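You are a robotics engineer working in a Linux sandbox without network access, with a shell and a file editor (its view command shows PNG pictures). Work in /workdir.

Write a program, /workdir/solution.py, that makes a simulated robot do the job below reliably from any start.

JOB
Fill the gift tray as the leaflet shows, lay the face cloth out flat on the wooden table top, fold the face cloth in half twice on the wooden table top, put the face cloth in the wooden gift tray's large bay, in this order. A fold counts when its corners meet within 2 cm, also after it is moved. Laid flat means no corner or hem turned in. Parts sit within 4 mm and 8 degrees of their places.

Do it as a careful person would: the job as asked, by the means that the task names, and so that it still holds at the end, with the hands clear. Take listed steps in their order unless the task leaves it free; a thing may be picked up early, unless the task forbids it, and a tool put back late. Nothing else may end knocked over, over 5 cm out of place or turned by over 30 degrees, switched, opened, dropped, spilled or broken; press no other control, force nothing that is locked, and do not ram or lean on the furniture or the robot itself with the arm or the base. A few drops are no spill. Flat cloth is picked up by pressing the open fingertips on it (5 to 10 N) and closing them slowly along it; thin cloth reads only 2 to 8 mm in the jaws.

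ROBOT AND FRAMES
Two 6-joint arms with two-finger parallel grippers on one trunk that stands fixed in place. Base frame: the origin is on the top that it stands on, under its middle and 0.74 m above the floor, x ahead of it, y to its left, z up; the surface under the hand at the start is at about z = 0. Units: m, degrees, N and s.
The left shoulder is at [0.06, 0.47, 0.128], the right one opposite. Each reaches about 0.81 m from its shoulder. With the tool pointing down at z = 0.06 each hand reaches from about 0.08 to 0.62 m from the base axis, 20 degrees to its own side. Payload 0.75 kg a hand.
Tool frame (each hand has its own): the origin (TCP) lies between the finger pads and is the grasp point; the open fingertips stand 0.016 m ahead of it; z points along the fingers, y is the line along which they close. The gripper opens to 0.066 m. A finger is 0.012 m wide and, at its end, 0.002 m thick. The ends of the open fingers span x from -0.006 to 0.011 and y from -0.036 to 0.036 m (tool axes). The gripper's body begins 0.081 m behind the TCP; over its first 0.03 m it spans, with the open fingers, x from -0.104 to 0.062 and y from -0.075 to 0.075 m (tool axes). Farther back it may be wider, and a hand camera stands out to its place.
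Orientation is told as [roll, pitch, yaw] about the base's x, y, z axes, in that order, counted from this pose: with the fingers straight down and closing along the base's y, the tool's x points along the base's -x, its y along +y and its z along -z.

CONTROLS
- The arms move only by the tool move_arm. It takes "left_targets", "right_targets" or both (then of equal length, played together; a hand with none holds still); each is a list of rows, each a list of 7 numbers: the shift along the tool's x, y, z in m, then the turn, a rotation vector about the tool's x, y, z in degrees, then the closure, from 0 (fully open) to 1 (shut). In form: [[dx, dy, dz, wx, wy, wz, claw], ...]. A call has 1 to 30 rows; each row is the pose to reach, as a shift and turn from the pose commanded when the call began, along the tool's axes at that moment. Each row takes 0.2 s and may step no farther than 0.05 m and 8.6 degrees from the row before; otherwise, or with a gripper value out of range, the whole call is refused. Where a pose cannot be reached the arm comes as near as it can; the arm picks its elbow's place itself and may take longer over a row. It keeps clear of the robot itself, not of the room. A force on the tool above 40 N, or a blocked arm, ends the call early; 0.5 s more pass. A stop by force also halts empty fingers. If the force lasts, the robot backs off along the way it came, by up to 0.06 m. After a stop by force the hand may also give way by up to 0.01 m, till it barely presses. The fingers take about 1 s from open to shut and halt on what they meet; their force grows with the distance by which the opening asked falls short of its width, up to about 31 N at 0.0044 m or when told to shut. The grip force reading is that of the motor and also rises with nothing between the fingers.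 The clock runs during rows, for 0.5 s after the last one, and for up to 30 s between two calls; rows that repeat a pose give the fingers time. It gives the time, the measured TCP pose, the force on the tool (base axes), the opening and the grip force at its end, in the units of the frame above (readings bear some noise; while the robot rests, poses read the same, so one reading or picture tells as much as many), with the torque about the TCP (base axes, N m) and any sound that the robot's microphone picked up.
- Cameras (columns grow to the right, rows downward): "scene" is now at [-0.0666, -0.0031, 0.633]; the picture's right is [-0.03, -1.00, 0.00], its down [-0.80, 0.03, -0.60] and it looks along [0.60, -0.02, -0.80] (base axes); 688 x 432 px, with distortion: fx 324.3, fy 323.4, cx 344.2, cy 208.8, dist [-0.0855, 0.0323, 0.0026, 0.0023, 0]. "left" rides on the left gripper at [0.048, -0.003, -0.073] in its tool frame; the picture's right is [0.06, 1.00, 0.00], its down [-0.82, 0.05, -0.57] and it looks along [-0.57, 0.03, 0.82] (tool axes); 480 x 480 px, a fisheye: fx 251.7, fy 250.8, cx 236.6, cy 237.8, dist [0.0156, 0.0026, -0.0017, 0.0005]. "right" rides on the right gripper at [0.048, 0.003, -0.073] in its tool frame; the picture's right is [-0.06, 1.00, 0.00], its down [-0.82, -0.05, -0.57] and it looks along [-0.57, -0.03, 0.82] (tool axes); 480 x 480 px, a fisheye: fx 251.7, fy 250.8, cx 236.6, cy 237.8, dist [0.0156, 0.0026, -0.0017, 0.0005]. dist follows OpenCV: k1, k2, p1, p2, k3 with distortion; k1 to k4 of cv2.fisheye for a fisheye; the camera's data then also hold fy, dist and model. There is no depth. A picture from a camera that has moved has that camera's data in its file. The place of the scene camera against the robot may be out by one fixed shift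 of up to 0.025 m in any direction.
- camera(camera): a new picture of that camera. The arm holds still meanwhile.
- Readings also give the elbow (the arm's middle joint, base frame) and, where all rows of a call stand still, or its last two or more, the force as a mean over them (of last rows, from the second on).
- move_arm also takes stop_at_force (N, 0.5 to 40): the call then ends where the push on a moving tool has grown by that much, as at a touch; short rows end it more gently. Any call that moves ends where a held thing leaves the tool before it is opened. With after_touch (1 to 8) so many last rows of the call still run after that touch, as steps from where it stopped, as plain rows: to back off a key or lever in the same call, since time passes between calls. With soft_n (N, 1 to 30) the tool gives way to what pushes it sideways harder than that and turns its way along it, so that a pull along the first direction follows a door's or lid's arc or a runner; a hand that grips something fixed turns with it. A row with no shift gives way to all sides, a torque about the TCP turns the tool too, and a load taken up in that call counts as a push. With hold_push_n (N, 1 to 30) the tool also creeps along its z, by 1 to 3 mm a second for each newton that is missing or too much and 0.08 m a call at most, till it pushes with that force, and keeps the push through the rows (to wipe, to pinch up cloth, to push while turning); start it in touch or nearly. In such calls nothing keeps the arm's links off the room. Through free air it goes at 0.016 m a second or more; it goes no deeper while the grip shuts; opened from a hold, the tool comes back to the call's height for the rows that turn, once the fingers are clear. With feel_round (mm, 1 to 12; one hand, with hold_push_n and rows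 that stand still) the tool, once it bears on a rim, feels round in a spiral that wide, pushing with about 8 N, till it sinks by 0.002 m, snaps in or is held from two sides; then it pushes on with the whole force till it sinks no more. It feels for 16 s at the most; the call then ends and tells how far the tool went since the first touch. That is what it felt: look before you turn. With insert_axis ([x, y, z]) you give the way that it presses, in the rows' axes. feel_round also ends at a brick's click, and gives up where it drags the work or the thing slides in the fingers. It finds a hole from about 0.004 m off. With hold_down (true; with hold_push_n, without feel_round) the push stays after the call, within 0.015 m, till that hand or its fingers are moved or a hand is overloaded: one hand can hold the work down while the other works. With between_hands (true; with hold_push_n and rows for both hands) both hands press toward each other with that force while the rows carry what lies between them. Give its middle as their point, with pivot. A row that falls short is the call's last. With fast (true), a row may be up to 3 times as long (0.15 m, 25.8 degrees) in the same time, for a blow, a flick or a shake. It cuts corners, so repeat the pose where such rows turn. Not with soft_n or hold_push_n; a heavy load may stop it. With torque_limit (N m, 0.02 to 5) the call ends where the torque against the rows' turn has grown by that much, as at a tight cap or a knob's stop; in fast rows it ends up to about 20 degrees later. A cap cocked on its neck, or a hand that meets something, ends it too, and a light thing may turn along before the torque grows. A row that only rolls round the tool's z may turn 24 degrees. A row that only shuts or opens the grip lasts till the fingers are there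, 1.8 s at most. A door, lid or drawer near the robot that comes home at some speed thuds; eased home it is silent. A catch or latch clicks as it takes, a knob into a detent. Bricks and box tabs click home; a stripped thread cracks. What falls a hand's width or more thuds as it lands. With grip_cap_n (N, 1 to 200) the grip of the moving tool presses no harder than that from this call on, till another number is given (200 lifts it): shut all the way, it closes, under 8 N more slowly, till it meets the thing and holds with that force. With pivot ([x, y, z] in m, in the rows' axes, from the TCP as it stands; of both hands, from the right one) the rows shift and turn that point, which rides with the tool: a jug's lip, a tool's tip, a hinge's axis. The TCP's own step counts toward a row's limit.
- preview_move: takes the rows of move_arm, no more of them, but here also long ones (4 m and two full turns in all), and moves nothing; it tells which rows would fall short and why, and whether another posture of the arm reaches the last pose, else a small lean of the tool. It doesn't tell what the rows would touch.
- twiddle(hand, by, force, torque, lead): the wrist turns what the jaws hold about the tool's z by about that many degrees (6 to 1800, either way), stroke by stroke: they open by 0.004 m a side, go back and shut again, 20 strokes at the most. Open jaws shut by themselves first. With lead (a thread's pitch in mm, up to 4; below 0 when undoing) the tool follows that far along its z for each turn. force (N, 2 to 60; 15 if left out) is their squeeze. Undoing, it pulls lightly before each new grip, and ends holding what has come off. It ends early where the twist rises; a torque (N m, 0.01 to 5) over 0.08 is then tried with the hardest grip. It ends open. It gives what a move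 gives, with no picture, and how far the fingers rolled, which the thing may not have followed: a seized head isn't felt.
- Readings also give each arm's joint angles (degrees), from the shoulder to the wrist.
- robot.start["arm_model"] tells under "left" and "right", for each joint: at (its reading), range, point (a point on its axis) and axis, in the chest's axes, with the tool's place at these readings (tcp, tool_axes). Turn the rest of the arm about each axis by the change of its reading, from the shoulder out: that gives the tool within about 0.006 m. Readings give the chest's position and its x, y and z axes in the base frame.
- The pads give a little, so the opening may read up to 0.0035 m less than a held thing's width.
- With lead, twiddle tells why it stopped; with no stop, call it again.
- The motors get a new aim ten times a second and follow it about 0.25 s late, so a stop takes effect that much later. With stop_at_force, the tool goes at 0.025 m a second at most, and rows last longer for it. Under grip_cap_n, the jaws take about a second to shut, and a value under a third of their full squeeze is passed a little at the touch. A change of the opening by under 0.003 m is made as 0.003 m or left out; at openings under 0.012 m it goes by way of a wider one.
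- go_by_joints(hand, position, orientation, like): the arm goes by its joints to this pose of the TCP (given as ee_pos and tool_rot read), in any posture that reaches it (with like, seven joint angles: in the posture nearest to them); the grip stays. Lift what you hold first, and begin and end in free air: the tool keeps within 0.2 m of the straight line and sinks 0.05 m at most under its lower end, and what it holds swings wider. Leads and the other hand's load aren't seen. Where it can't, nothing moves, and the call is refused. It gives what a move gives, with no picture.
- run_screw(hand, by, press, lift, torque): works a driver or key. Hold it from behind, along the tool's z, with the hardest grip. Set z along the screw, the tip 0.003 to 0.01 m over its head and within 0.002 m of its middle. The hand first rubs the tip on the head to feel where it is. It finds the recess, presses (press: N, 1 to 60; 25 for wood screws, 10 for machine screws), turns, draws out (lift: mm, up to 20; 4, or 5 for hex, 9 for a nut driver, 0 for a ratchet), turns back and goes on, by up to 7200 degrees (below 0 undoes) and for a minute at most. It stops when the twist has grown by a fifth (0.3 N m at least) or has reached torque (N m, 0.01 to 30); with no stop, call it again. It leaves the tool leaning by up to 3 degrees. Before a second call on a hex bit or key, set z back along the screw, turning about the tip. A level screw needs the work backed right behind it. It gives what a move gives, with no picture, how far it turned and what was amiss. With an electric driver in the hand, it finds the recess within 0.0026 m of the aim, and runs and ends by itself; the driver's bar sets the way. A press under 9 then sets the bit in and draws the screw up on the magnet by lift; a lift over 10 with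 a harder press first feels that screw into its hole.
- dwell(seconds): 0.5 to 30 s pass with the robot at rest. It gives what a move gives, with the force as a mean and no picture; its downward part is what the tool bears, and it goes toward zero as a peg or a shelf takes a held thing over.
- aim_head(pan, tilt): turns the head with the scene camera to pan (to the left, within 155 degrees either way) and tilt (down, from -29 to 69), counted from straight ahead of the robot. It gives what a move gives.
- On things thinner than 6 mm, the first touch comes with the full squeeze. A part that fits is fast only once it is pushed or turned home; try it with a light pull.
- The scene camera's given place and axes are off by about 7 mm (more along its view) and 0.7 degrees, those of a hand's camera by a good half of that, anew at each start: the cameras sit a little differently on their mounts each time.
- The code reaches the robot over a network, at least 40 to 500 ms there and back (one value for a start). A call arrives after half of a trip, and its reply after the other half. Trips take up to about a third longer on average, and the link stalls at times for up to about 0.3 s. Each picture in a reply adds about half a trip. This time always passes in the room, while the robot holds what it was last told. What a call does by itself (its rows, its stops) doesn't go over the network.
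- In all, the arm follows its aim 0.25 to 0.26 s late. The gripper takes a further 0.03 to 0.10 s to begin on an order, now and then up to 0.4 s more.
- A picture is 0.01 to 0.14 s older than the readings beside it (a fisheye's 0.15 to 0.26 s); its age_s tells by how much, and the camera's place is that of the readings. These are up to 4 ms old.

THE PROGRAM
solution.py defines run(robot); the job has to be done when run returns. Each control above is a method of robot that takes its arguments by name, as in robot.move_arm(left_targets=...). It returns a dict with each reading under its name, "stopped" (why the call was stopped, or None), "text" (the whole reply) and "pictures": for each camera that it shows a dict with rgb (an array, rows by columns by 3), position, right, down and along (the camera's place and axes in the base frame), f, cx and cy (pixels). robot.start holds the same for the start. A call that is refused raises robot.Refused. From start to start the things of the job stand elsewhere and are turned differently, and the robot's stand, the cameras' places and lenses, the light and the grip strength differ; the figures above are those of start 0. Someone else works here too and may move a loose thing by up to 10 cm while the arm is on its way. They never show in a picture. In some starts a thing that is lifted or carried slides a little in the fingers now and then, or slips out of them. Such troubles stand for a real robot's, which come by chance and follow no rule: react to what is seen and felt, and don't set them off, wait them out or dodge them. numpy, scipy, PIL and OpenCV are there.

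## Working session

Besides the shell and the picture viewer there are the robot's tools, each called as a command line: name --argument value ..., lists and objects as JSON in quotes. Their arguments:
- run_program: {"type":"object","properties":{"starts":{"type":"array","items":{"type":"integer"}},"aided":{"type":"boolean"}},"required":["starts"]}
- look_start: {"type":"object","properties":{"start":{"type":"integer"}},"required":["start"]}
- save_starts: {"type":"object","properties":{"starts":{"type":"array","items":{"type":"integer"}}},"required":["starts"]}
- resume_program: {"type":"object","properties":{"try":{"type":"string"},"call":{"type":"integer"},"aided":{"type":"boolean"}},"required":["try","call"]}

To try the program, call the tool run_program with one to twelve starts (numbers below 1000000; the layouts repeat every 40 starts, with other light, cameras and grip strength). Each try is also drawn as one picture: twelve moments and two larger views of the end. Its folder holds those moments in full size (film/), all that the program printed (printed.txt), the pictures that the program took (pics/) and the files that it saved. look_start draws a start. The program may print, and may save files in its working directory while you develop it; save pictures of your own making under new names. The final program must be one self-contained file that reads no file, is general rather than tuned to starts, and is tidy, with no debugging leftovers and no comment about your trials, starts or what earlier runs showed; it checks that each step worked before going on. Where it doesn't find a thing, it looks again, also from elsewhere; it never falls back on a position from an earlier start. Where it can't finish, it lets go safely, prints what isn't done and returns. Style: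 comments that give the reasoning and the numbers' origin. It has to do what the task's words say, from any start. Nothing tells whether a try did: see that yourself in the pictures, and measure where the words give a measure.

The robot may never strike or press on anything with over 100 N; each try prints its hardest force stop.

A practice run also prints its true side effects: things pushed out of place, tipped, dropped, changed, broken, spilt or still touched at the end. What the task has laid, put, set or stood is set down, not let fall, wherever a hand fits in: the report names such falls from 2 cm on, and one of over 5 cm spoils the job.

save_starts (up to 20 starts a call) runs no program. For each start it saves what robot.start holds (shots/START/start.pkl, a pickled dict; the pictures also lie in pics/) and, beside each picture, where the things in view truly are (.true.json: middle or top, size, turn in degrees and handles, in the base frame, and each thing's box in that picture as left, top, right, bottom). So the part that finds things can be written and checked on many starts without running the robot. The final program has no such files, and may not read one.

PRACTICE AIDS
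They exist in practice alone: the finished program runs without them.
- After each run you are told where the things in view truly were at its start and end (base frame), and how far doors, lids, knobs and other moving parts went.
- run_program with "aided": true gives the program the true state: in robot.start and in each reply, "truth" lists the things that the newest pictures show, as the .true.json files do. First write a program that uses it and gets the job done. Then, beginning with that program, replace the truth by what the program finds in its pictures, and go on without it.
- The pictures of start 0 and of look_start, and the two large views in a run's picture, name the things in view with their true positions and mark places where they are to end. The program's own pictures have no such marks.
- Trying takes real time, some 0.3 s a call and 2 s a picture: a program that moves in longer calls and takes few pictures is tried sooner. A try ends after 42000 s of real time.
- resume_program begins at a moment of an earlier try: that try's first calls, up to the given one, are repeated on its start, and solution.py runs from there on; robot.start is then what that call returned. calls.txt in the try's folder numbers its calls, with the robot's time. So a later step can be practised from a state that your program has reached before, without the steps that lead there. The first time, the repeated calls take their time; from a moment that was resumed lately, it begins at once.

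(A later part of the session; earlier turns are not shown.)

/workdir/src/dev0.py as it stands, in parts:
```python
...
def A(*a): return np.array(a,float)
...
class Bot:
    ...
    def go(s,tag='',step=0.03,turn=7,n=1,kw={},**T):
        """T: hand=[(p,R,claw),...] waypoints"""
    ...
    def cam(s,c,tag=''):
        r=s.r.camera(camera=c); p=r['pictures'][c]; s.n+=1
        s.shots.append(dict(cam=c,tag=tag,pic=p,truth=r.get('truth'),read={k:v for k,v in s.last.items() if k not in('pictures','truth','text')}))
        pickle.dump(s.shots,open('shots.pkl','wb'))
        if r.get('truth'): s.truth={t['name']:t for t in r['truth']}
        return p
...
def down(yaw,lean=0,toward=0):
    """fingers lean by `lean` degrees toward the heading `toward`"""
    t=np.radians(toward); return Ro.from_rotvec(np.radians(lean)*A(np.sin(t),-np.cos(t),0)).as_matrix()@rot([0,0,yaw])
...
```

View /workdir/tmp/m.png

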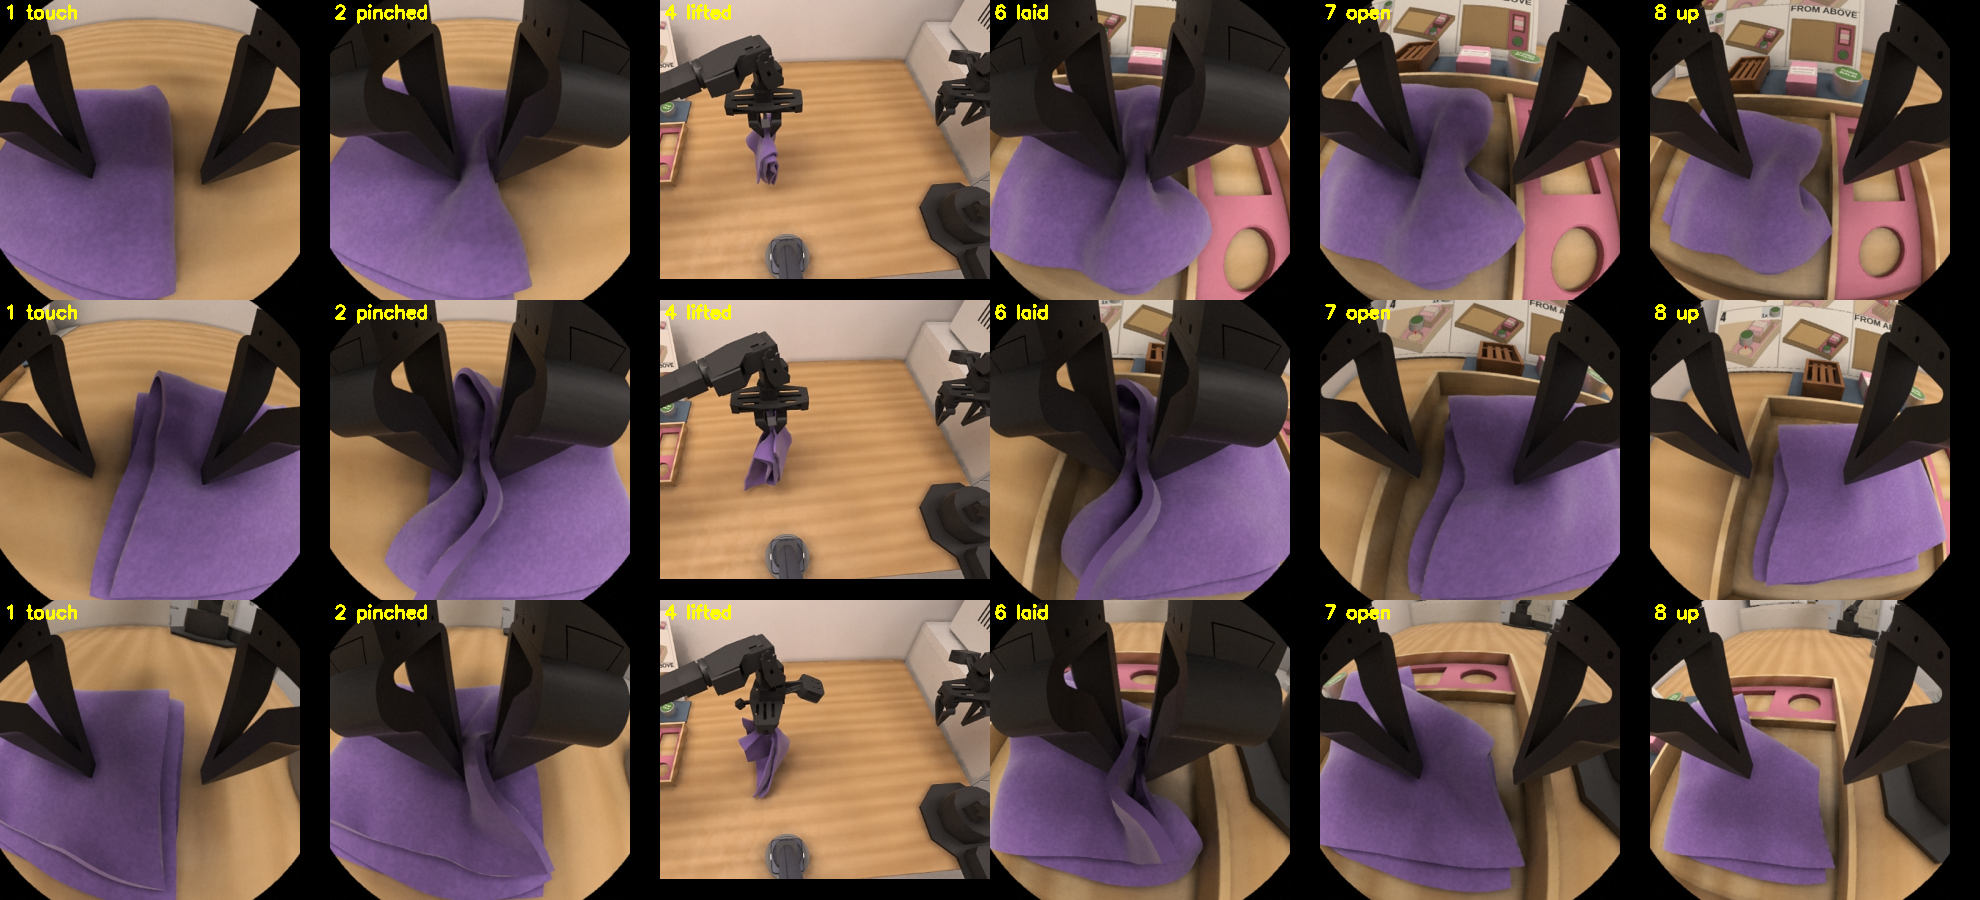

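```bash
cd /workdir && ls -la . src tmp runs && cat src/dev0.py && cat solution.py
```

```text
.:
total 40
drwxr-xr-x  8 agent agent 4096 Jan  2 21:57 .
drwxr-xr-x 22 root  root  4096 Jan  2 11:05 ..
drwxr-xr-x  2 agent agent 4096 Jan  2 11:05 pics
drwxr-xr-x 20 agent agent 4096 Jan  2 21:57 runs
drwxr-xr-x 42 agent agent 4096 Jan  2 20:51 shots
-rw-r--r--  1 agent agent  121 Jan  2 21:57 solution.py
drwxr-xr-x  3 agent agent 4096 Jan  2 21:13 src
drwxr-xr-x  3 agent agent 4096 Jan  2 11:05 start0
drwxr-xr-x  2 agent agent 4096 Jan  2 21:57 tmp

runs:
total 80
drwxr-xr-x 20 agent agent 4096 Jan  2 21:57 .
drwxr-xr-x  8 agent agent 4096 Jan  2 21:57 ..
drwxr-xr-x  3 agent agent 4096 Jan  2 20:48 002_start1
drwxr-xr-x  4 agent agent 4096 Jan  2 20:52 004_start0
drwxr-xr-x  4 agent agent 4096 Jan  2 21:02 005_start0
drwxr-xr-x  4 agent agent 4096 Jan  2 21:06 006_start0
drwxr-xr-x  4 agent agent 4096 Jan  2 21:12 007_start0
drwxr-xr-x  4 agent agent 4096 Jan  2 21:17 008_start0
drwxr-xr-x  4 agent agent 4096 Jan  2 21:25 009_start0
drwxr-xr-x  4 agent agent 4096 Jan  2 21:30 010_start0
drwxr-xr-x  4 agent agent 4096 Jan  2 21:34 011_start0
drwxr-xr-x  4 agent agent 4096 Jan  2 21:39 012_start0
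drwxr-xr-x  4 agent agent 4096 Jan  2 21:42 013_start0
drwxr-xr-x  4 agent agent 4096 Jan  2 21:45 014_start0
drwxr-xr-x  4 agent agent 4096 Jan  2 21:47 015_start0
drwxr-xr-x  4 agent agent 4096 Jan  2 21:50 016_start0
drwxr-xr-x  4 agent agent 4096 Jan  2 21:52 017_start0
drwxr-xr-x  4 agent agent 4096 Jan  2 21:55 018_start0
drwxr-xr-x  4 agent agent 4096 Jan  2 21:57 019_start0
drwxr-xr-x  4 agent agent 4096 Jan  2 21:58 020_start0

src:
total 24
drwxr-xr-x 3 agent agent 4096 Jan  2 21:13 .
drwxr-xr-x 8 agent agent 4096 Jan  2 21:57 ..
drwxr-xr-x 2 agent agent 4096 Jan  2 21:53 __pycache__
-rw-r--r-- 1 agent agent 8866 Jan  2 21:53 dev0.py

tmp:
total 23372
drwxr-xr-x 2 agent agent    4096 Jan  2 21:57 .
drwxr-xr-x 8 agent agent    4096 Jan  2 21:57 ..
-rw-r--r-- 1 agent agent  959544 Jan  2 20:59 a.png
-rw-r--r-- 1 agent agent 1640493 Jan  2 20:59 b.png
-rw-r--r-- 1 agent agent     194 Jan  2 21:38 last.sh
-rw-r--r-- 1 agent agent 2225967 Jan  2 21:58 m.png
-rw-r--r-- 1 agent agent    1015 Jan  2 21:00 mont.py
-rw-r--r-- 1 agent agent     428 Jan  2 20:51 sheet.py
-rw-r--r-- 1 agent agent 3370281 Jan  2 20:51 sheet0.png
-rw-r--r-- 1 agent agent 3327815 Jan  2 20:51 sheet1.png
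-rw-r--r-- 1 agent agent 3306561 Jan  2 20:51 sheet2.png
-rw-r--r-- 1 agent agent 3228706 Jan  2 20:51 sheet3.png
-rw-r--r-- 1 agent agent 4345707 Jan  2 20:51 sheetb.png
-rw-r--r-- 1 agent agent  742116 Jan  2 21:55 v1.png
-rw-r--r-- 1 agent agent  742144 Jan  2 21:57 v2.png
"""Exploration helpers (not part of the final program)."""
import numpy as np, time, pickle, cv2
from scipy.spatial.transform import Rotation as Ro
R0=np.diag([-1.,1,-1])
def rot(rpy): return Ro.from_euler('xyz',rpy,degrees=True).as_matrix()@R0
def rpy(R): return Ro.from_matrix(R@R0).as_euler('xyz',degrees=True)
def A(*a): return np.array(a,float)
np.set_printoptions(precision=4,suppress=True,linewidth=200)
class Bot:
    def __init__(s,robot):
        s.r=robot; s.last=robot.start; st=robot.start
        s.cmd={h:(np.array(st[h+'_ee_pos']),rot(st[h+'_tool_rot'])) for h in('left','right')}
        s.claw={h:(0. if st[h+'_grip_width']>0.06 else 1. if st[h+'_grip_width']<0.012 else 1-st[h+'_grip_width']/.066) for h in('left','right')}
        s.f=open('log.txt','w'); s.t0=time.time(); s.n=0; s.shots=[]
    def log(s,*a): print(*a,file=s.f,flush=True)
    def pos(s,h): return np.array(s.last[h+'_ee_pos'])
    def R(s,h): return rot(s.last[h+'_tool_rot'])
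    def sync(s,h): s.cmd[h]=(s.pos(h),s.R(h))
    def show(s,h,tag=''):
        r=s.last
        s.log(f"{tag:10s} t={r['time']:.1f} w={time.time()-s.t0:.0f} {h[0]} cmd",s.cmd[h][0],'p',s.pos(h),r[h+'_tool_rot'],'F',r[h+'_force'],'w',r[h+'_grip_width'],r[h+'_finger_force'],(r['stopped'] or '')[:200])
    def rows(s,path,tag='',**kw):
        n=len(next(iter(path.values())))
        for h,PP in path.items():
            for p,R,c in PP:
                q,d=ik(h,p,R)
                if q is None or d>0.602 or q[4]>124 or abs(q[5])>172: s.log('!!! reach',h,p,rpy(R),q,d); raise RuntimeError('reach')
        for i in range(0,n,30):
            args={}
            for h,P in path.items():
                p0,Ra=s.cmd[h]
                args[h+'_targets']=[[*map(float,Ra.T@(p-p0)),*map(float,Ro.from_matrix(Ra.T@R).as_rotvec(degrees=True)),float(c)] for p,R,c in P[i:i+30]]
            s.last=s.r.move_arm(**args,**kw); s.n+=1
            for h,P in path.items():
                p,R,c=P[i:i+30][-1]; s.cmd[h]=(p,R); s.claw[h]=c
            if s.last['stopped']: break
        for h in path: s.show(h,tag)
        extra=[l for l in s.last['text'].split('\n') if not l.startswith(('time','left_','right_','chest','head','left joints','right joints'))]
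        if extra and not s.last['stopped']: s.log('    ',extra)
        if s.last['stopped'] or 'hold_push_n' in kw:
            for h in path:
                p,R=s.cmd[h]; ax=R[:,2] if 'hold_push_n' in kw else A(0,0,-1)
                s.cmd[h]=(p+ax*(ax@(s.pos(h)-p)+(0.008 if 'hold_push_n' in kw else 0)),R)
        return s.last
    def go(s,tag='',step=0.03,turn=7,n=1,kw={},**T):
        """T: hand=[(p,R,claw),...] waypoints"""
        T={h:(v if isinstance(v,list) else [v]) for h,v in T.items()}
        cur={h:(*s.cmd[h],s.claw[h]) for h in T}; path={h:[] for h in T}
        for k in range(len(next(iter(T.values())))):
            tg={}
            for h in T:
                w=tuple(T[h][k])+(None,)*(3-len(T[h][k]))
                tg[h]=tuple(cur[h][i] if w[i] is None else (np.array(w[i],float) if i<2 else w[i]) for i in range(3))
            m=n
            for h in T:
                m=max(m,int(np.ceil(np.linalg.norm(tg[h][0]-cur[h][0])/step)),int(np.ceil(np.degrees(Ro.from_matrix(cur[h][1].T@tg[h][1]).magnitude())/turn)))
            for h in T:
                w=Ro.from_matrix(cur[h][1].T@tg[h][1]).as_rotvec()
                for j in range(1,m+1):
                    u=j/m; path[h].append((cur[h][0]+(tg[h][0]-cur[h][0])*u,cur[h][1]@Ro.from_rotvec(w*u).as_matrix(),cur[h][2]+(tg[h][2]-cur[h][2])*u))
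            cur=tg
        return s.rows(path,tag,**kw)
    def cam(s,c,tag=''):
        r=s.r.camera(camera=c); p=r['pictures'][c]; s.n+=1
        s.shots.append(dict(cam=c,tag=tag,pic=p,truth=r.get('truth'),read={k:v for k,v in s.last.items() if k not in('pictures','truth','text')}))
        pickle.dump(s.shots,open('shots.pkl','wb'))
        if r.get('truth'): s.truth={t['name']:t for t in r['truth']}
        return p
    def cloth(s,tag=''):
        s.cam('scene',tag); t=s.truth.get('face cloth')
        if t is None: s.log('cloth unseen'); return None
        s.log('  CLOTH',tag,t['own_corners'],t['top_z'],t['lies_open']); return np.array(t['own_corners'])

    def reach(s,it=1,**T):
        """closed loop on the readings"""
        for k in range(it):
            s.go('fix',**{h:(s.cmd[h][0]+(np.array(p)-s.pos(h)),) for h,p in T.items()})
def unit(v): v=np.array(v,float); return v/np.linalg.norm(v)
def P(xy,z): return A(xy[0],xy[1],z)
def ang(v): return np.degrees(np.arctan2(v[1],v[0]))
def down(yaw,lean=0,toward=0):
    """fingers lean by `lean` degrees toward the heading `toward`"""
    t=np.radians(toward); return Ro.from_rotvec(np.radians(lean)*A(np.sin(t),-np.cos(t),0)).as_matrix()@rot([0,0,yaw])
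SH={'left':A(.06,.47,.128),'right':A(.06,-.47,.128)}
L1,L2,L3,BEND=np.hypot(.06,.3),.3,.2,np.arctan2(.06,.3)
def Ry(a): return Ro.from_rotvec([0,a,0]).as_matrix()
def Rz(a): return Ro.from_rotvec([0,0,a]).as_matrix()
def Rx(a): return Ro.from_rotvec([a,0,0]).as_matrix()
TOOL=np.array([[0,0,1.],[0,1,0],[-1,0,0]])
def fk(h,q):
    q=np.radians(q); R=Rz(q[0])@Ry(q[1]); p=SH[h]+R@A(.06,0,.3)
    R=R@Ry(q[2]-np.pi/2); p=p+R@A(L2,0,0); R=R@Rx(q[3])@Ry(q[4])@Rx(q[5])
    return p+R@A(L3,0,0),R@TOOL
def ik(h,p,R):
    w=p-L3*R[:,2]-SH[h]; r=np.hypot(w[0],w[1]); d=np.linalg.norm(w)
    if d>L1+L2-1e-4: return None,d
    q0=np.arctan2(w[1],w[0]); el=np.arctan2(w[2],r)
    a=np.arccos((L1**2+d*d-L2**2)/(2*L1*d)); bb=np.arccos((L2**2+d*d-L1**2)/(2*L2*d))
    q1=np.pi/2-(el+a)-BEND; q2=np.pi/2-q1+(bb-el)
    M=(Rz(q0)@Ry(q1+q2-np.pi/2)).T@R@TOOL.T
    q4=np.arccos(np.clip(M[0,0],-1,1)); q3=np.arctan2(M[1,0],-M[2,0]); q5=np.arctan2(M[0,1],M[0,2])
    return np.degrees([q0,q1,q2,q3,q4,q5]),d
def readq(h,r):
    j=r[h+'_joint angles']; s=-1 if h=='left' else 1
    return A(s*j[0],j[1],j[3],s*j[4],j[5],s*j[6])

def pinch(b,T,op=0.3,f=7,hi=0.1,pic=False,n=5,gap=0.004):
    b.go('over',**{h:[(P(g,hi),R,op),(P(g,0.04),R,op)] for h,(g,R) in T.items()})
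    b.reach(**{h:P(g,0.038) for h,(g,R) in T.items()})
    for h in T:
        b.go('touch',step=0.004,**{h:(b.cmd[h][0]-A(0,0,0.045),)},kw=dict(stop_at_force=5))
        if pic: b.cam(h,'touch')
    b.go('pinch',n=n,**{h:(None,None,1-gap/0.066) for h in T},kw=dict(hold_push_n=f))
    if pic:
        for h in T: b.cam(h,'pinched')
def park(b):
    b.go('park',step=0.045,left=(A(0.25,0.38,0.2),down(0),0),right=(A(0.25,-0.42,0.2),down(0),0))
def resync(b):
    for h,p in(('left',A(0.25,0.38,0.2)),('right',A(0.25,-0.42,0.2))):
        b.last=b.r.go_by_joints(hand=h,position=list(p),orientation=[0,0,0]); b.cmd[h]=(p,down(0)); b.show(h,'joints')

def pinch(b,T,op=0.4,f=7,hi=0.08,pic=False,n=4,gap=0.004,cap=12):
    b.go('over',**{h:[(P(g,hi),R,op),(P(g,0.04),R,op)] for h,(g,R) in T.items()})
    b.reach(**{h:P(g,0.038) for h,(g,R) in T.items()})
    for h in T:
        b.go('touch',step=0.004,**{h:(b.cmd[h][0]-A(0,0,0.045),)},kw=dict(stop_at_force=5))
        if pic: b.cam(h,'touch')
    b.go('pinch',n=n,**{h:(None,None,1-gap/0.066) for h in T},kw=dict(hold_push_n=f,grip_cap_n=cap))
    if pic:
        for h in T: b.cam(h,'pinched')
def parked(robot):
    b=Bot(robot); b.cmd['left']=(A(0.25,0.38,0.2),down(0)); b.cmd['right']=(A(0.25,-0.42,0.2),down(0)); return b
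def rel(b,C): b.log('   REL',((C-C[3])*1000).round().astype(int).tolist(),C[3]); return C
def outline(b,z=0.005):
    """cloth outline points in the table plane from the last scene shot, shifted so that truth c3 fits"""
    p=b.shots[-1]['pic']; im=p['rgb'].astype(int); m=((im[...,2]-im[...,1]>12)&(im[...,2]>im[...,0])).astype(np.uint8)
    cs=max(cv2.findContours(m,cv2.RETR_EXTERNAL,cv2.CHAIN_APPROX_NONE)[0],key=cv2.contourArea)[:,0].astype(float)
    K=np.array([[p['f'],0,p['cx']],[0,p['fy'],p['cy']],[0,0,1]]); u=cv2.undistortPoints(cs[:,None],K,np.array(p['dist']))[:,0]
    d=u[:,:1]*p['right']+u[:,1:]*p['down']+p['along']; return (p['position']+d*((z-p['position'][2])/d[:,2:]))[:,:2]
def carry(robot,g,o,yaw,L=0.13,op=0.0,f=7,cap=14,zend=0.035,opn=0.15,ctr=A(.243,-.004),lean=0,over=0.0):
    b=parked(robot); h='left'; g=A(*g); o=unit(o)
    C=rel(b,b.cloth('fold2'))
    bay=A(0.31,0.502); R=down(yaw)
    pinch(b,{h:(g,R)},op=op,pic=True,gap=0.0,f=f,n=5,cap=cap); rel(b,b.cloth('pinched'))
    top=L+0.075
    b.go('lift',step=0.02,left=[(P(g-o*0.03,0.1),),(P(g-o*0.07+A(0,.03),top),)]); rel(b,b.cloth('lifted'))
    robot.aim_head(pan=30,tilt=55)
    e=bay+(g-ctr)
    b.go('carry',step=0.03,left=(P(e-o*(0.85*L+over),top),))
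    b.go('lay',step=0.015,left=[(P(e-o*(0.85*L+over),L+0.035),),(P(e-o*0.22*L,0.08),),(P(e,zend),)]); rel(b,b.cloth('laid')); b.cam(h,'laid')
    b.go('open',left=(None,None,opn)); b.cam(h,'open')
    b.go('up',step=.005,left=(P(e,0.08),)); b.cam(h,'up'); b.go('away',left=(A(.25,.62,.2),)); rel(b,b.cloth('end'))
import sys; sys.path.insert(0,'/workdir/src')
from dev0 import *
def run(robot):
    carry(robot,(0.185,0.0),(-1,0),-90)
```

View /workdir/start0/pics/000_scene.png

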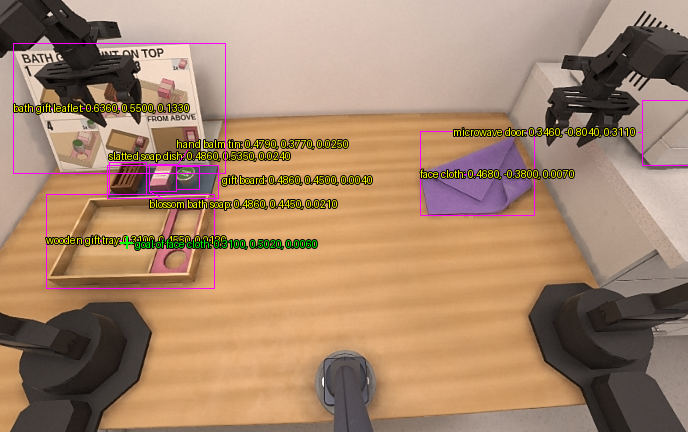

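```bash
cd /workdir && python3 -c "
import json,glob
for f in sorted(glob.glob('shots/0/pics/*scene*.true.json')):
    d=json.load(open(f))
    for t in (d if isinstance(d,list) else d.get('things',d)): print(t)
"; cat shots/0/pics/000_left.json; cat tmp/mont.py; cat tmp/last.sh; ls runs/020_start0; tail -5 runs/020_start0/calls.txt; cat runs/020_start0/log.txt | grep -E "REL"
```

```text
{'name': 'wooden gift tray', 'centre': [0.31, 0.455, 0.018], 'size': [0.3, 0.21, 0.036], 'yaw': -90.0, 'tilt': 0, 'foot_top_z': [0.0, 0.036], 'box': [46, 194, 214, 288]}
{'name': 'slatted soap dish', 'centre': [0.486, 0.535, 0.024], 'size': [0.056, 0.086, 0.032], 'yaw': -90.0, 'tilt': 0, 'foot_top_z': [0.008, 0.04], 'box': [109, 162, 146, 194]}
{'name': 'blossom bath soap', 'centre': [0.486, 0.445, 0.021], 'size': [0.043, 0.071, 0.026], 'yaw': -90.0, 'tilt': 0, 'foot_top_z': [0.008, 0.034], 'box': [149, 164, 176, 191]}
{'name': 'hand balm tin', 'centre': [0.479, 0.377, 0.025], 'size': [0.047, 0.047, 0.034], 'yaw': -112.0, 'tilt': 0, 'foot_top_z': [0.008, 0.042], 'box': [176, 166, 199, 189]}
{'name': 'face cloth', 'centre': [0.468, -0.38, 0.007], 'corners': [[0.471, -0.22, 0.007], [0.354, -0.215, 0.003], [0.44, -0.509, 0.007], [0.617, -0.527, 0.024]], 'top_z': 0.026, 'own_corners': [[0.454, -0.43, 0.008], [0.617, -0.527, 0.024], [0.384, -0.352, 0.008], [0.354, -0.215, 0.003]], 'lies_open': 0.63, 'box': [420, 131, 534, 215]}
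{'name': 'wooden table top', 'top': [0.346, 0.12, 0.0], 'size': [1.32, 0.78], 'yaw': -90.0}
{'name': "wooden gift tray's large bay", 'top': [0.31, 0.502, 0.006], 'size': [0.192, 0.196], 'yaw': -90.0}
{'name': 'gift board', 'centre': [0.486, 0.45, 0.004], 'size': [0.27, 0.1, 0.008], 'yaw': -90.0, 'tilt': 0, 'foot_top_z': [0.0, 0.008], 'box': [107, 165, 218, 198]}
{'name': 'bath gift leaflet', 'centre': [0.636, 0.55, 0.133], 'size': [0.42, 0.193, 0.265], 'yaw': -90.0, 'tilt': 0, 'foot_top_z': [0.0, 0.265], 'box': [13, 43, 225, 173]}
{'name': 'microwave door', 'centre': [0.346, -0.804, 0.311], 'handles': [[0.294, -0.949, 0.311]], 'moves': 'turns', 'axis': [0.0, 0.0, -1.0], 'pivot': [0.332, -0.632, 0.305], 'now': 0.0, 'shut_open': [0.0, 100.0], 'box': [642, 100, 702, 165]}
{"position": [0.3669, 0.3964, 0.3435], "right": [-0.0601, 0.9982, 0.0036], "down": [0.825, 0.0477, 0.5631], "along": [0.5619, 0.0368, -0.8263], "f": 251.7, "cx": 236.6, "cy": 237.8, "fy": 250.8, "dist": [0.0156, 0.0026, -0.0017, 0.0005], "model": "fisheye", "age_s": 0.228}import pickle,sys,cv2,numpy as np,glob
# usage: mont.py run [idx,idx..] [cols] [height]
run=sorted(glob.glob(f'/workdir/runs/{sys.argv[1]}*'))[-1]
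S=pickle.load(open(run+'/shots.pkl','rb'))
idx=range(len(S)) if len(sys.argv)<3 or sys.argv[2]=='all' else eval(sys.argv[2])
cols=int(sys.argv[3]) if len(sys.argv)>3 else 4
H=int(sys.argv[4]) if len(sys.argv)>4 else 400
ims=[]
for i in idx:
    s=S[i]; im=s['pic']['rgb'][:,:,::-1].copy()
    if s['cam']=='scene': im=im[20:400,170:620] if 'full' not in sys.argv else im
    else: im=cv2.rotate(im,cv2.ROTATE_180)
    W=int(H*1.1); k=min(H/im.shape[0],W/im.shape[1]); im=cv2.resize(im,None,fx=k,fy=k,interpolation=cv2.INTER_CUBIC if k>1 else cv2.INTER_AREA)
    o=np.zeros((H,W,3),np.uint8); o[:im.shape[0],:im.shape[1]]=im[:H,:W]
    cv2.putText(o,f"{i} {s['tag']}",(4,18),0,.6,(0,255,255),2); ims.append(o)
while len(ims)%cols: ims.append(np.zeros_like(ims[0]))
cv2.imwrite('/workdir/tmp/m.png',np.vstack([np.hstack(ims[i:i+cols]) for i in range(0,len(ims),cols)]))
cd /workdir; r=$(ls -d runs/* | tail -1); grep -E "^(pinch|touch|   REL|lay|!)" $r/log.txt | sed -E 's/cmd \[[^]]*\] //' | cut -c1-130; python3 tmp/mont.py $(basename $r) "$1" ${2:-6} ${3:-300}
calls.txt
film
film.png
log.txt
pics
printed.txt
shots.pkl
solution.py
86 140.6 s camera
87 143.2 s move_arm
88 143.4 s camera
89 145.4 s move_arm
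90 145.5 s camera
   REL [[3, 3, 21], [-3, 15, 11], [-1, 11, 5], [0, 0, 0]] [0.166 0.064 0.003]
   REL [[9, -6, 40], [-5, 1, 11], [-3, 11, 6], [0, 0, 0]] [0.152 0.06  0.003]
   REL [[112, 19, 204], [59, 19, 150], [2, 17, 5], [0, 0, 0]] [0.151 0.065 0.016]
   REL [[-28, 70, 59], [-52, 66, 1], [-7, 26, 0], [0, 0, 0]] [0.266 0.481 0.008]
   REL [[-66, 73, 8], [-62, 87, -2], [-4, 25, -2], [0, 0, 0]] [0.283 0.484 0.011]
```

```bash
cd /workdir && cat > solution.py <<'EOF'
import sys; sys.path.insert(0,'/workdir/src')
from dev0 import *
def run(robot):
    b=Bot(robot)
    b.go('park',step=0.045,left=(A(0.22,0.62,0.25),down(0),0),right=(A(0.25,-0.42,0.2),down(0),0))
    robot.aim_head(pan=40,tilt=50); b.cam('scene','s40')
    T=b.truth['wooden gift tray']['centre']; y=T[1]
    poses=[(0.30,y,0.25,0,0),(0.30,y-0.1,0.2,0,0),(0.25,y-0.1,0.12,0,0),(0.35,y-0.1,0.12,0,0),(0.35,y-0.1,0.08,0,0),(0.40,y-0.05,0.12,0,0),
           (0.42,y+0.08,0.12,0,10),(0.42,y-0.01,0.12,0,10),(0.42,y-0.08,0.12,0,10),(0.3,y,0.2,45,0),(0.3,y-0.1,0.2,90,0),(0.3,y,0.2,-45,0),(0.3,y+0.05,0.2,-90,0),
           (0.3,y,0.25,0,0),(0.3,y,0.25,0,-20),(0.3,y,0.2,0,20),(0.2,y,0.15,0,0),(0.35,y-0.1,0.12,0,0)]
    for x,yy,z,yaw,lean in poses:
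        b.go('p',step=0.04,left=(A(x,yy,z),down(yaw,lean),0)); b.r.dwell(seconds=0.5); b.cam('left',f'{x} {yy:.2f} {z} {yaw} {lean}')
EOF
```

```text
(no output)
```

run_program --starts '[0,3,17]' --aided true

```text
start 0: the program ran to its end; ended at 61 s after 57 calls; force stops 0; side effects: none; picture: runs/021_start0/film.png
truly, at the start (base frame, m): wooden gift tray middle [0.31, 0.455, 0.018], turned -90.0 degrees; slatted soap dish middle [0.486, 0.535, 0.024], turned -90.0 degrees; blossom bath soap middle [0.486, 0.445, 0.021], turned -90.0 degrees; hand balm tin middle [0.479, 0.377, 0.025], turned -112.0 degrees; face cloth middle [0.468, -0.38, 0.007], its own corners [[0.454, -0.43, 0.008], [0.617, -0.527, 0.024], [0.384, -0.352, 0.008], [0.354, -0.215, 0.003]], 63% lying open; wooden table top top [0.346, 0.12, 0.0], turned -90.0 degrees; wooden gift tray's large bay top [0.31, 0.502, 0.006], turned -90.0 degrees; gift board middle [0.486, 0.45, 0.004], turned -90.0 degrees; bath gift leaflet middle [0.636, 0.55, 0.133], turned -90.0 degrees; microwave door middle [0.346, -0.804, 0.311], turned to 0.0 degrees (shut 0.0, open 100.0)
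truly, at the end (base frame, m): wooden gift tray middle [0.31, 0.455, 0.018], turned -90.0 degrees; slatted soap dish middle [0.486, 0.535, 0.024], turned -90.0 degrees; blossom bath soap middle [0.486, 0.445, 0.021], turned -90.0 degrees; hand balm tin middle [0.479, 0.377, 0.025], turned -112.0 degrees; face cloth middle [0.468, -0.38, 0.007], its own corners [[0.454, -0.43, 0.008], [0.617, -0.527, 0.024], [0.384, -0.352, 0.008], [0.354, -0.215, 0.003]], 63% lying open; wooden table top top [0.346, 0.12, 0.0], turned -90.0 degrees; wooden gift tray's large bay top [0.31, 0.502, 0.006], turned -90.0 degrees; gift board middle [0.486, 0.45, 0.004], turned -90.0 degrees; bath gift leaflet middle [0.636, 0.55, 0.133], turned -90.0 degrees; microwave door middle [0.346, -0.804, 0.311], turned to 0.0 degrees (shut 0.0, open 100.0)
truly, parts that move: microwave door turns from 0 (shut) to 100 (open) degrees: 0 at the start, 0 to 0 on the way, 0 at the end

start 3: the program ran to its end; ended at 60 s after 57 calls; force stops 0; side effects: none; picture: runs/021_start3/film.png
truly, at the start (base frame, m): wooden gift tray middle [0.316, 0.44, 0.018], turned -90.0 degrees; slatted soap dish middle [0.485, 0.568, 0.024], turned -19.0 degrees; blossom bath soap middle [0.486, 0.445, 0.021], turned -90.0 degrees; hand balm tin middle [0.486, 0.36, 0.025], turned -90.0 degrees; face cloth middle [0.404, -0.328, 0.007], its own corners [[0.391, -0.378, 0.008], [0.556, -0.472, 0.024], [0.319, -0.301, 0.008], [0.287, -0.164, 0.003]], 62% lying open; wooden table top top [0.346, 0.12, 0.0], turned -90.0 degrees; wooden gift tray's large bay top [0.316, 0.487, 0.006], turned -90.0 degrees; gift board middle [0.486, 0.45, 0.004], turned -90.0 degrees
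truly, at the end (base frame, m): wooden gift tray middle [0.316, 0.44, 0.018], turned -90.0 degrees; slatted soap dish middle [0.485, 0.568, 0.024], turned -19.0 degrees; blossom bath soap middle [0.486, 0.445, 0.021], turned -90.0 degrees; hand balm tin middle [0.486, 0.36, 0.025], turned -90.0 degrees; face cloth middle [0.404, -0.328, 0.007], its own corners [[0.391, -0.378, 0.008], [0.556, -0.472, 0.024], [0.319, -0.301, 0.008], [0.287, -0.164, 0.003]], 62% lying open; wooden table top top [0.346, 0.12, 0.0], turned -90.0 degrees; wooden gift tray's large bay top [0.316, 0.487, 0.006], turned -90.0 degrees; gift board middle [0.486, 0.45, 0.004], turned -90.0 degrees; bath gift leaflet middle [0.642, 0.558, 0.133], turned -89.0 degrees; microwave door middle [0.346, -0.804, 0.311], turned to 0.0 degrees (shut 0.0, open 100.0)
truly, parts that move: microwave door turns from 0 (shut) to 100 (open) degrees: 0 at the start, 0 to 0 on the way, 0 at the end

start 17: the program ran to its end; ended at 57 s after 57 calls; force stops 0; side effects: none; picture: runs/021_start17/film.png
truly, at the start (base frame, m): wooden gift tray middle [0.311, 0.456, 0.018], turned -89.0 degrees; slatted soap dish middle [0.486, 0.535, 0.024], turned -90.0 degrees; blossom bath soap middle [0.486, 0.445, 0.021], turned -90.0 degrees; hand balm tin middle [0.412, 0.204, 0.017], turned 132.0 degrees; face cloth middle [0.391, -0.387, 0.007], its own corners [[0.381, -0.438, 0.008], [0.549, -0.524, 0.024], [0.305, -0.365, 0.008], [0.266, -0.23, 0.003]], 62% lying open; wooden table top top [0.346, 0.12, 0.0], turned -90.0 degrees; wooden gift tray's large bay top [0.31, 0.503, 0.006], turned -89.0 degrees; gift board middle [0.486, 0.45, 0.004], turned -90.0 degrees; microwave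 door middle [0.346, -0.804, 0.311], turned to 0.0 degrees (shut 0.0, open 100.0); bath gift leaflet middle [0.636, 0.55, 0.133], turned -90.0 degrees; top left sink unit drawer middle [0.375, -0.891, 0.047], slid to 0.0 (shut 0.0, open 0.475)
truly, at the end (base frame, m): wooden gift tray middle [0.311, 0.456, 0.018], turned -89.0 degrees; slatted soap dish middle [0.486, 0.535, 0.024], turned -90.0 degrees; blossom bath soap middle [0.486, 0.445, 0.021], turned -90.0 degrees; hand balm tin middle [0.412, 0.204, 0.017], turned 132.0 degrees; face cloth middle [0.391, -0.387, 0.007], its own corners [[0.381, -0.438, 0.008], [0.549, -0.524, 0.024], [0.305, -0.365, 0.008], [0.266, -0.23, 0.003]], 62% lying open; wooden table top top [0.346, 0.12, 0.0], turned -90.0 degrees; wooden gift tray's large bay top [0.31, 0.503, 0.006], turned -89.0 degrees; gift board middle [0.486, 0.45, 0.004], turned -90.0 degrees; bath gift leaflet middle [0.636, 0.55, 0.133], turned -90.0 degrees; microwave door middle [0.346, -0.804, 0.311], turned to 0.0 degrees (shut 0.0, open 100.0)
truly, parts that move: microwave door turns from 0 (shut) to 100 (open) degrees: 0 at the start, 0 to 0 on the way, 0 at the end; top left sink unit drawer slides from 0 (shut) to 475 (open) mm: 0 at the start, 0 to 0 on the way, 0 at the end
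```

```bash
cd /workdir; for s in 0 3 17; do stat -c '%y' runs/021_start$s/solution.py runs/021_start$s/log.txt; done; cut -c1-150 runs/021_start0/log.txt; python3 tmp/mont.py 021_start0 "[1,2,3,4,5,6,7,8,9,10,11,13]" 4 440
```

```text
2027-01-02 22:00:34.239523255 +0000
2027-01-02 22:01:18.387883223 +0000
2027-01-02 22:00:34.250554173 +0000
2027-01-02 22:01:18.035883208 +0000
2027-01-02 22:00:33.529395607 +0000
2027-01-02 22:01:15.899883118 +0000
park       t=2.0 w=1 l cmd [0.22 0.62 0.25] p [0.2232 0.618  0.2445] [-0.8, 0.3, -0.1] F [4.5, 3.9, 3.4] w 0.0659 0.0 
park       t=2.0 w=1 r cmd [ 0.25 -0.42  0.2 ] p [ 0.2537 -0.4226  0.2005] [0.0, -0.5, -0.1] F [5.2, 0.2, 2.0] w 0.0659 0.1 
p          t=5.6 w=4 l cmd [0.3   0.455 0.25 ] p [0.2976 0.4573 0.25  ] [-0.3, 0.3, -0.2] F [-5.0, 0.5, -3.9] w 0.0659 0.1 
p          t=8.3 w=6 l cmd [0.3   0.355 0.2  ] p [0.2992 0.358  0.2059] [-0.3, -0.7, 0.0] F [1.4, 0.2, 3.0] w 0.0659 0.1 
p          t=11.0 w=8 l cmd [0.25  0.355 0.12 ] p [0.2517 0.3561 0.1204] [0.1, -0.1, 0.1] F [6.0, -1.9, 2.1] w 0.0659 0.1 
p          t=13.7 w=10 l cmd [0.35  0.355 0.12 ] p [0.344  0.3567 0.1193] [0.2, 0.0, 0.0] F [-4.5, 1.7, -0.1] w 0.0659 0.1 
p          t=16.0 w=12 l cmd [0.35  0.355 0.08 ] p [0.3511 0.3538 0.085 ] [-0.1, -0.7, 0.0] F [1.3, 0.0, 3.2] w 0.0659 0.0 
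p          t=18.7 w=14 l cmd [0.4   0.405 0.12 ] p [0.3984 0.4062 0.1219] [0.0, -0.3, 0.0] F [-6.3, 1.6, -2.0] w 0.0659 0.0 
p          t=21.6 w=16 l cmd [0.42  0.535 0.12 ] p [0.421  0.5354 0.1188] [-0.1, -9.6, 0.0] F [3.3, 0.4, 1.3] w 0.0659 0.0 
p          t=24.3 w=18 l cmd [0.42  0.445 0.12 ] p [0.4214 0.4435 0.1175] [-0.2, -9.4, 0.0] F [7.2, -1.3, -0.8] w 0.0659 0.0 
p          t=26.8 w=20 l cmd [0.42  0.375 0.12 ] p [0.4158 0.3749 0.1204] [0.0, -10.0, -0.1] F [-7.0, 1.9, -2.0] w 0.0659 0.0 
p          t=30.3 w=22 l cmd [0.3   0.455 0.2  ] p [0.3032 0.453  0.1995] [-0.2, -0.3, 44.6] F [5.1, -0.3, 0.8] w 0.0659 0.1 
p          t=33.8 w=25 l cmd [0.3   0.355 0.2  ] p [0.2968 0.3576 0.2004] [-0.2, -0.1, 89.9] F [-4.5, 3.2, -2.9] w 0.0659 0.1 
p          t=39.8 w=29 l cmd [0.3   0.455 0.2  ] p [0.3012 0.4526 0.2001] [0.0, 0.0, -44.9] F [6.4, -0.4, 1.5] w 0.0659 0.1 
p          t=43.4 w=31 l cmd [0.3   0.505 0.2  ] p [0.299  0.5052 0.1992] [0.0, -0.1, -89.9] F [-2.7, -1.5, -0.8] w 0.0659 0.0 
p          t=48.1 w=34 l cmd [0.3   0.455 0.25 ] p [0.3005 0.4568 0.2471] [-0.2, 0.2, -0.1] F [-0.9, 0.3, -3.5] w 0.0659 0.1 
p          t=50.8 w=37 l cmd [0.3   0.455 0.25 ] p [0.2987 0.4557 0.2491] [0.1, 19.4, 0.0] F [-5.8, 0.0, -4.0] w 0.0659 0.0 
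p          t=54.1 w=39 l cmd [0.3   0.455 0.2  ] p [0.3    0.4545 0.1995] [-0.3, -19.6, 0.3] F [5.1, 0.5, 3.2] w 0.0659 0.0 
p          t=56.8 w=41 l cmd [0.2   0.455 0.15 ] p [0.2015 0.4573 0.1516] [-0.1, -0.9, 0.2] F [4.4, 0.6, 1.8] w 0.0659 0.1 
p          t=59.8 w=43 l cmd [0.35  0.355 0.12 ] p [0.3472 0.3613 0.1208] [0.1, 0.0, 0.0] F [-5.5, 1.4, -0.9] w 0.0659 0.0 
```

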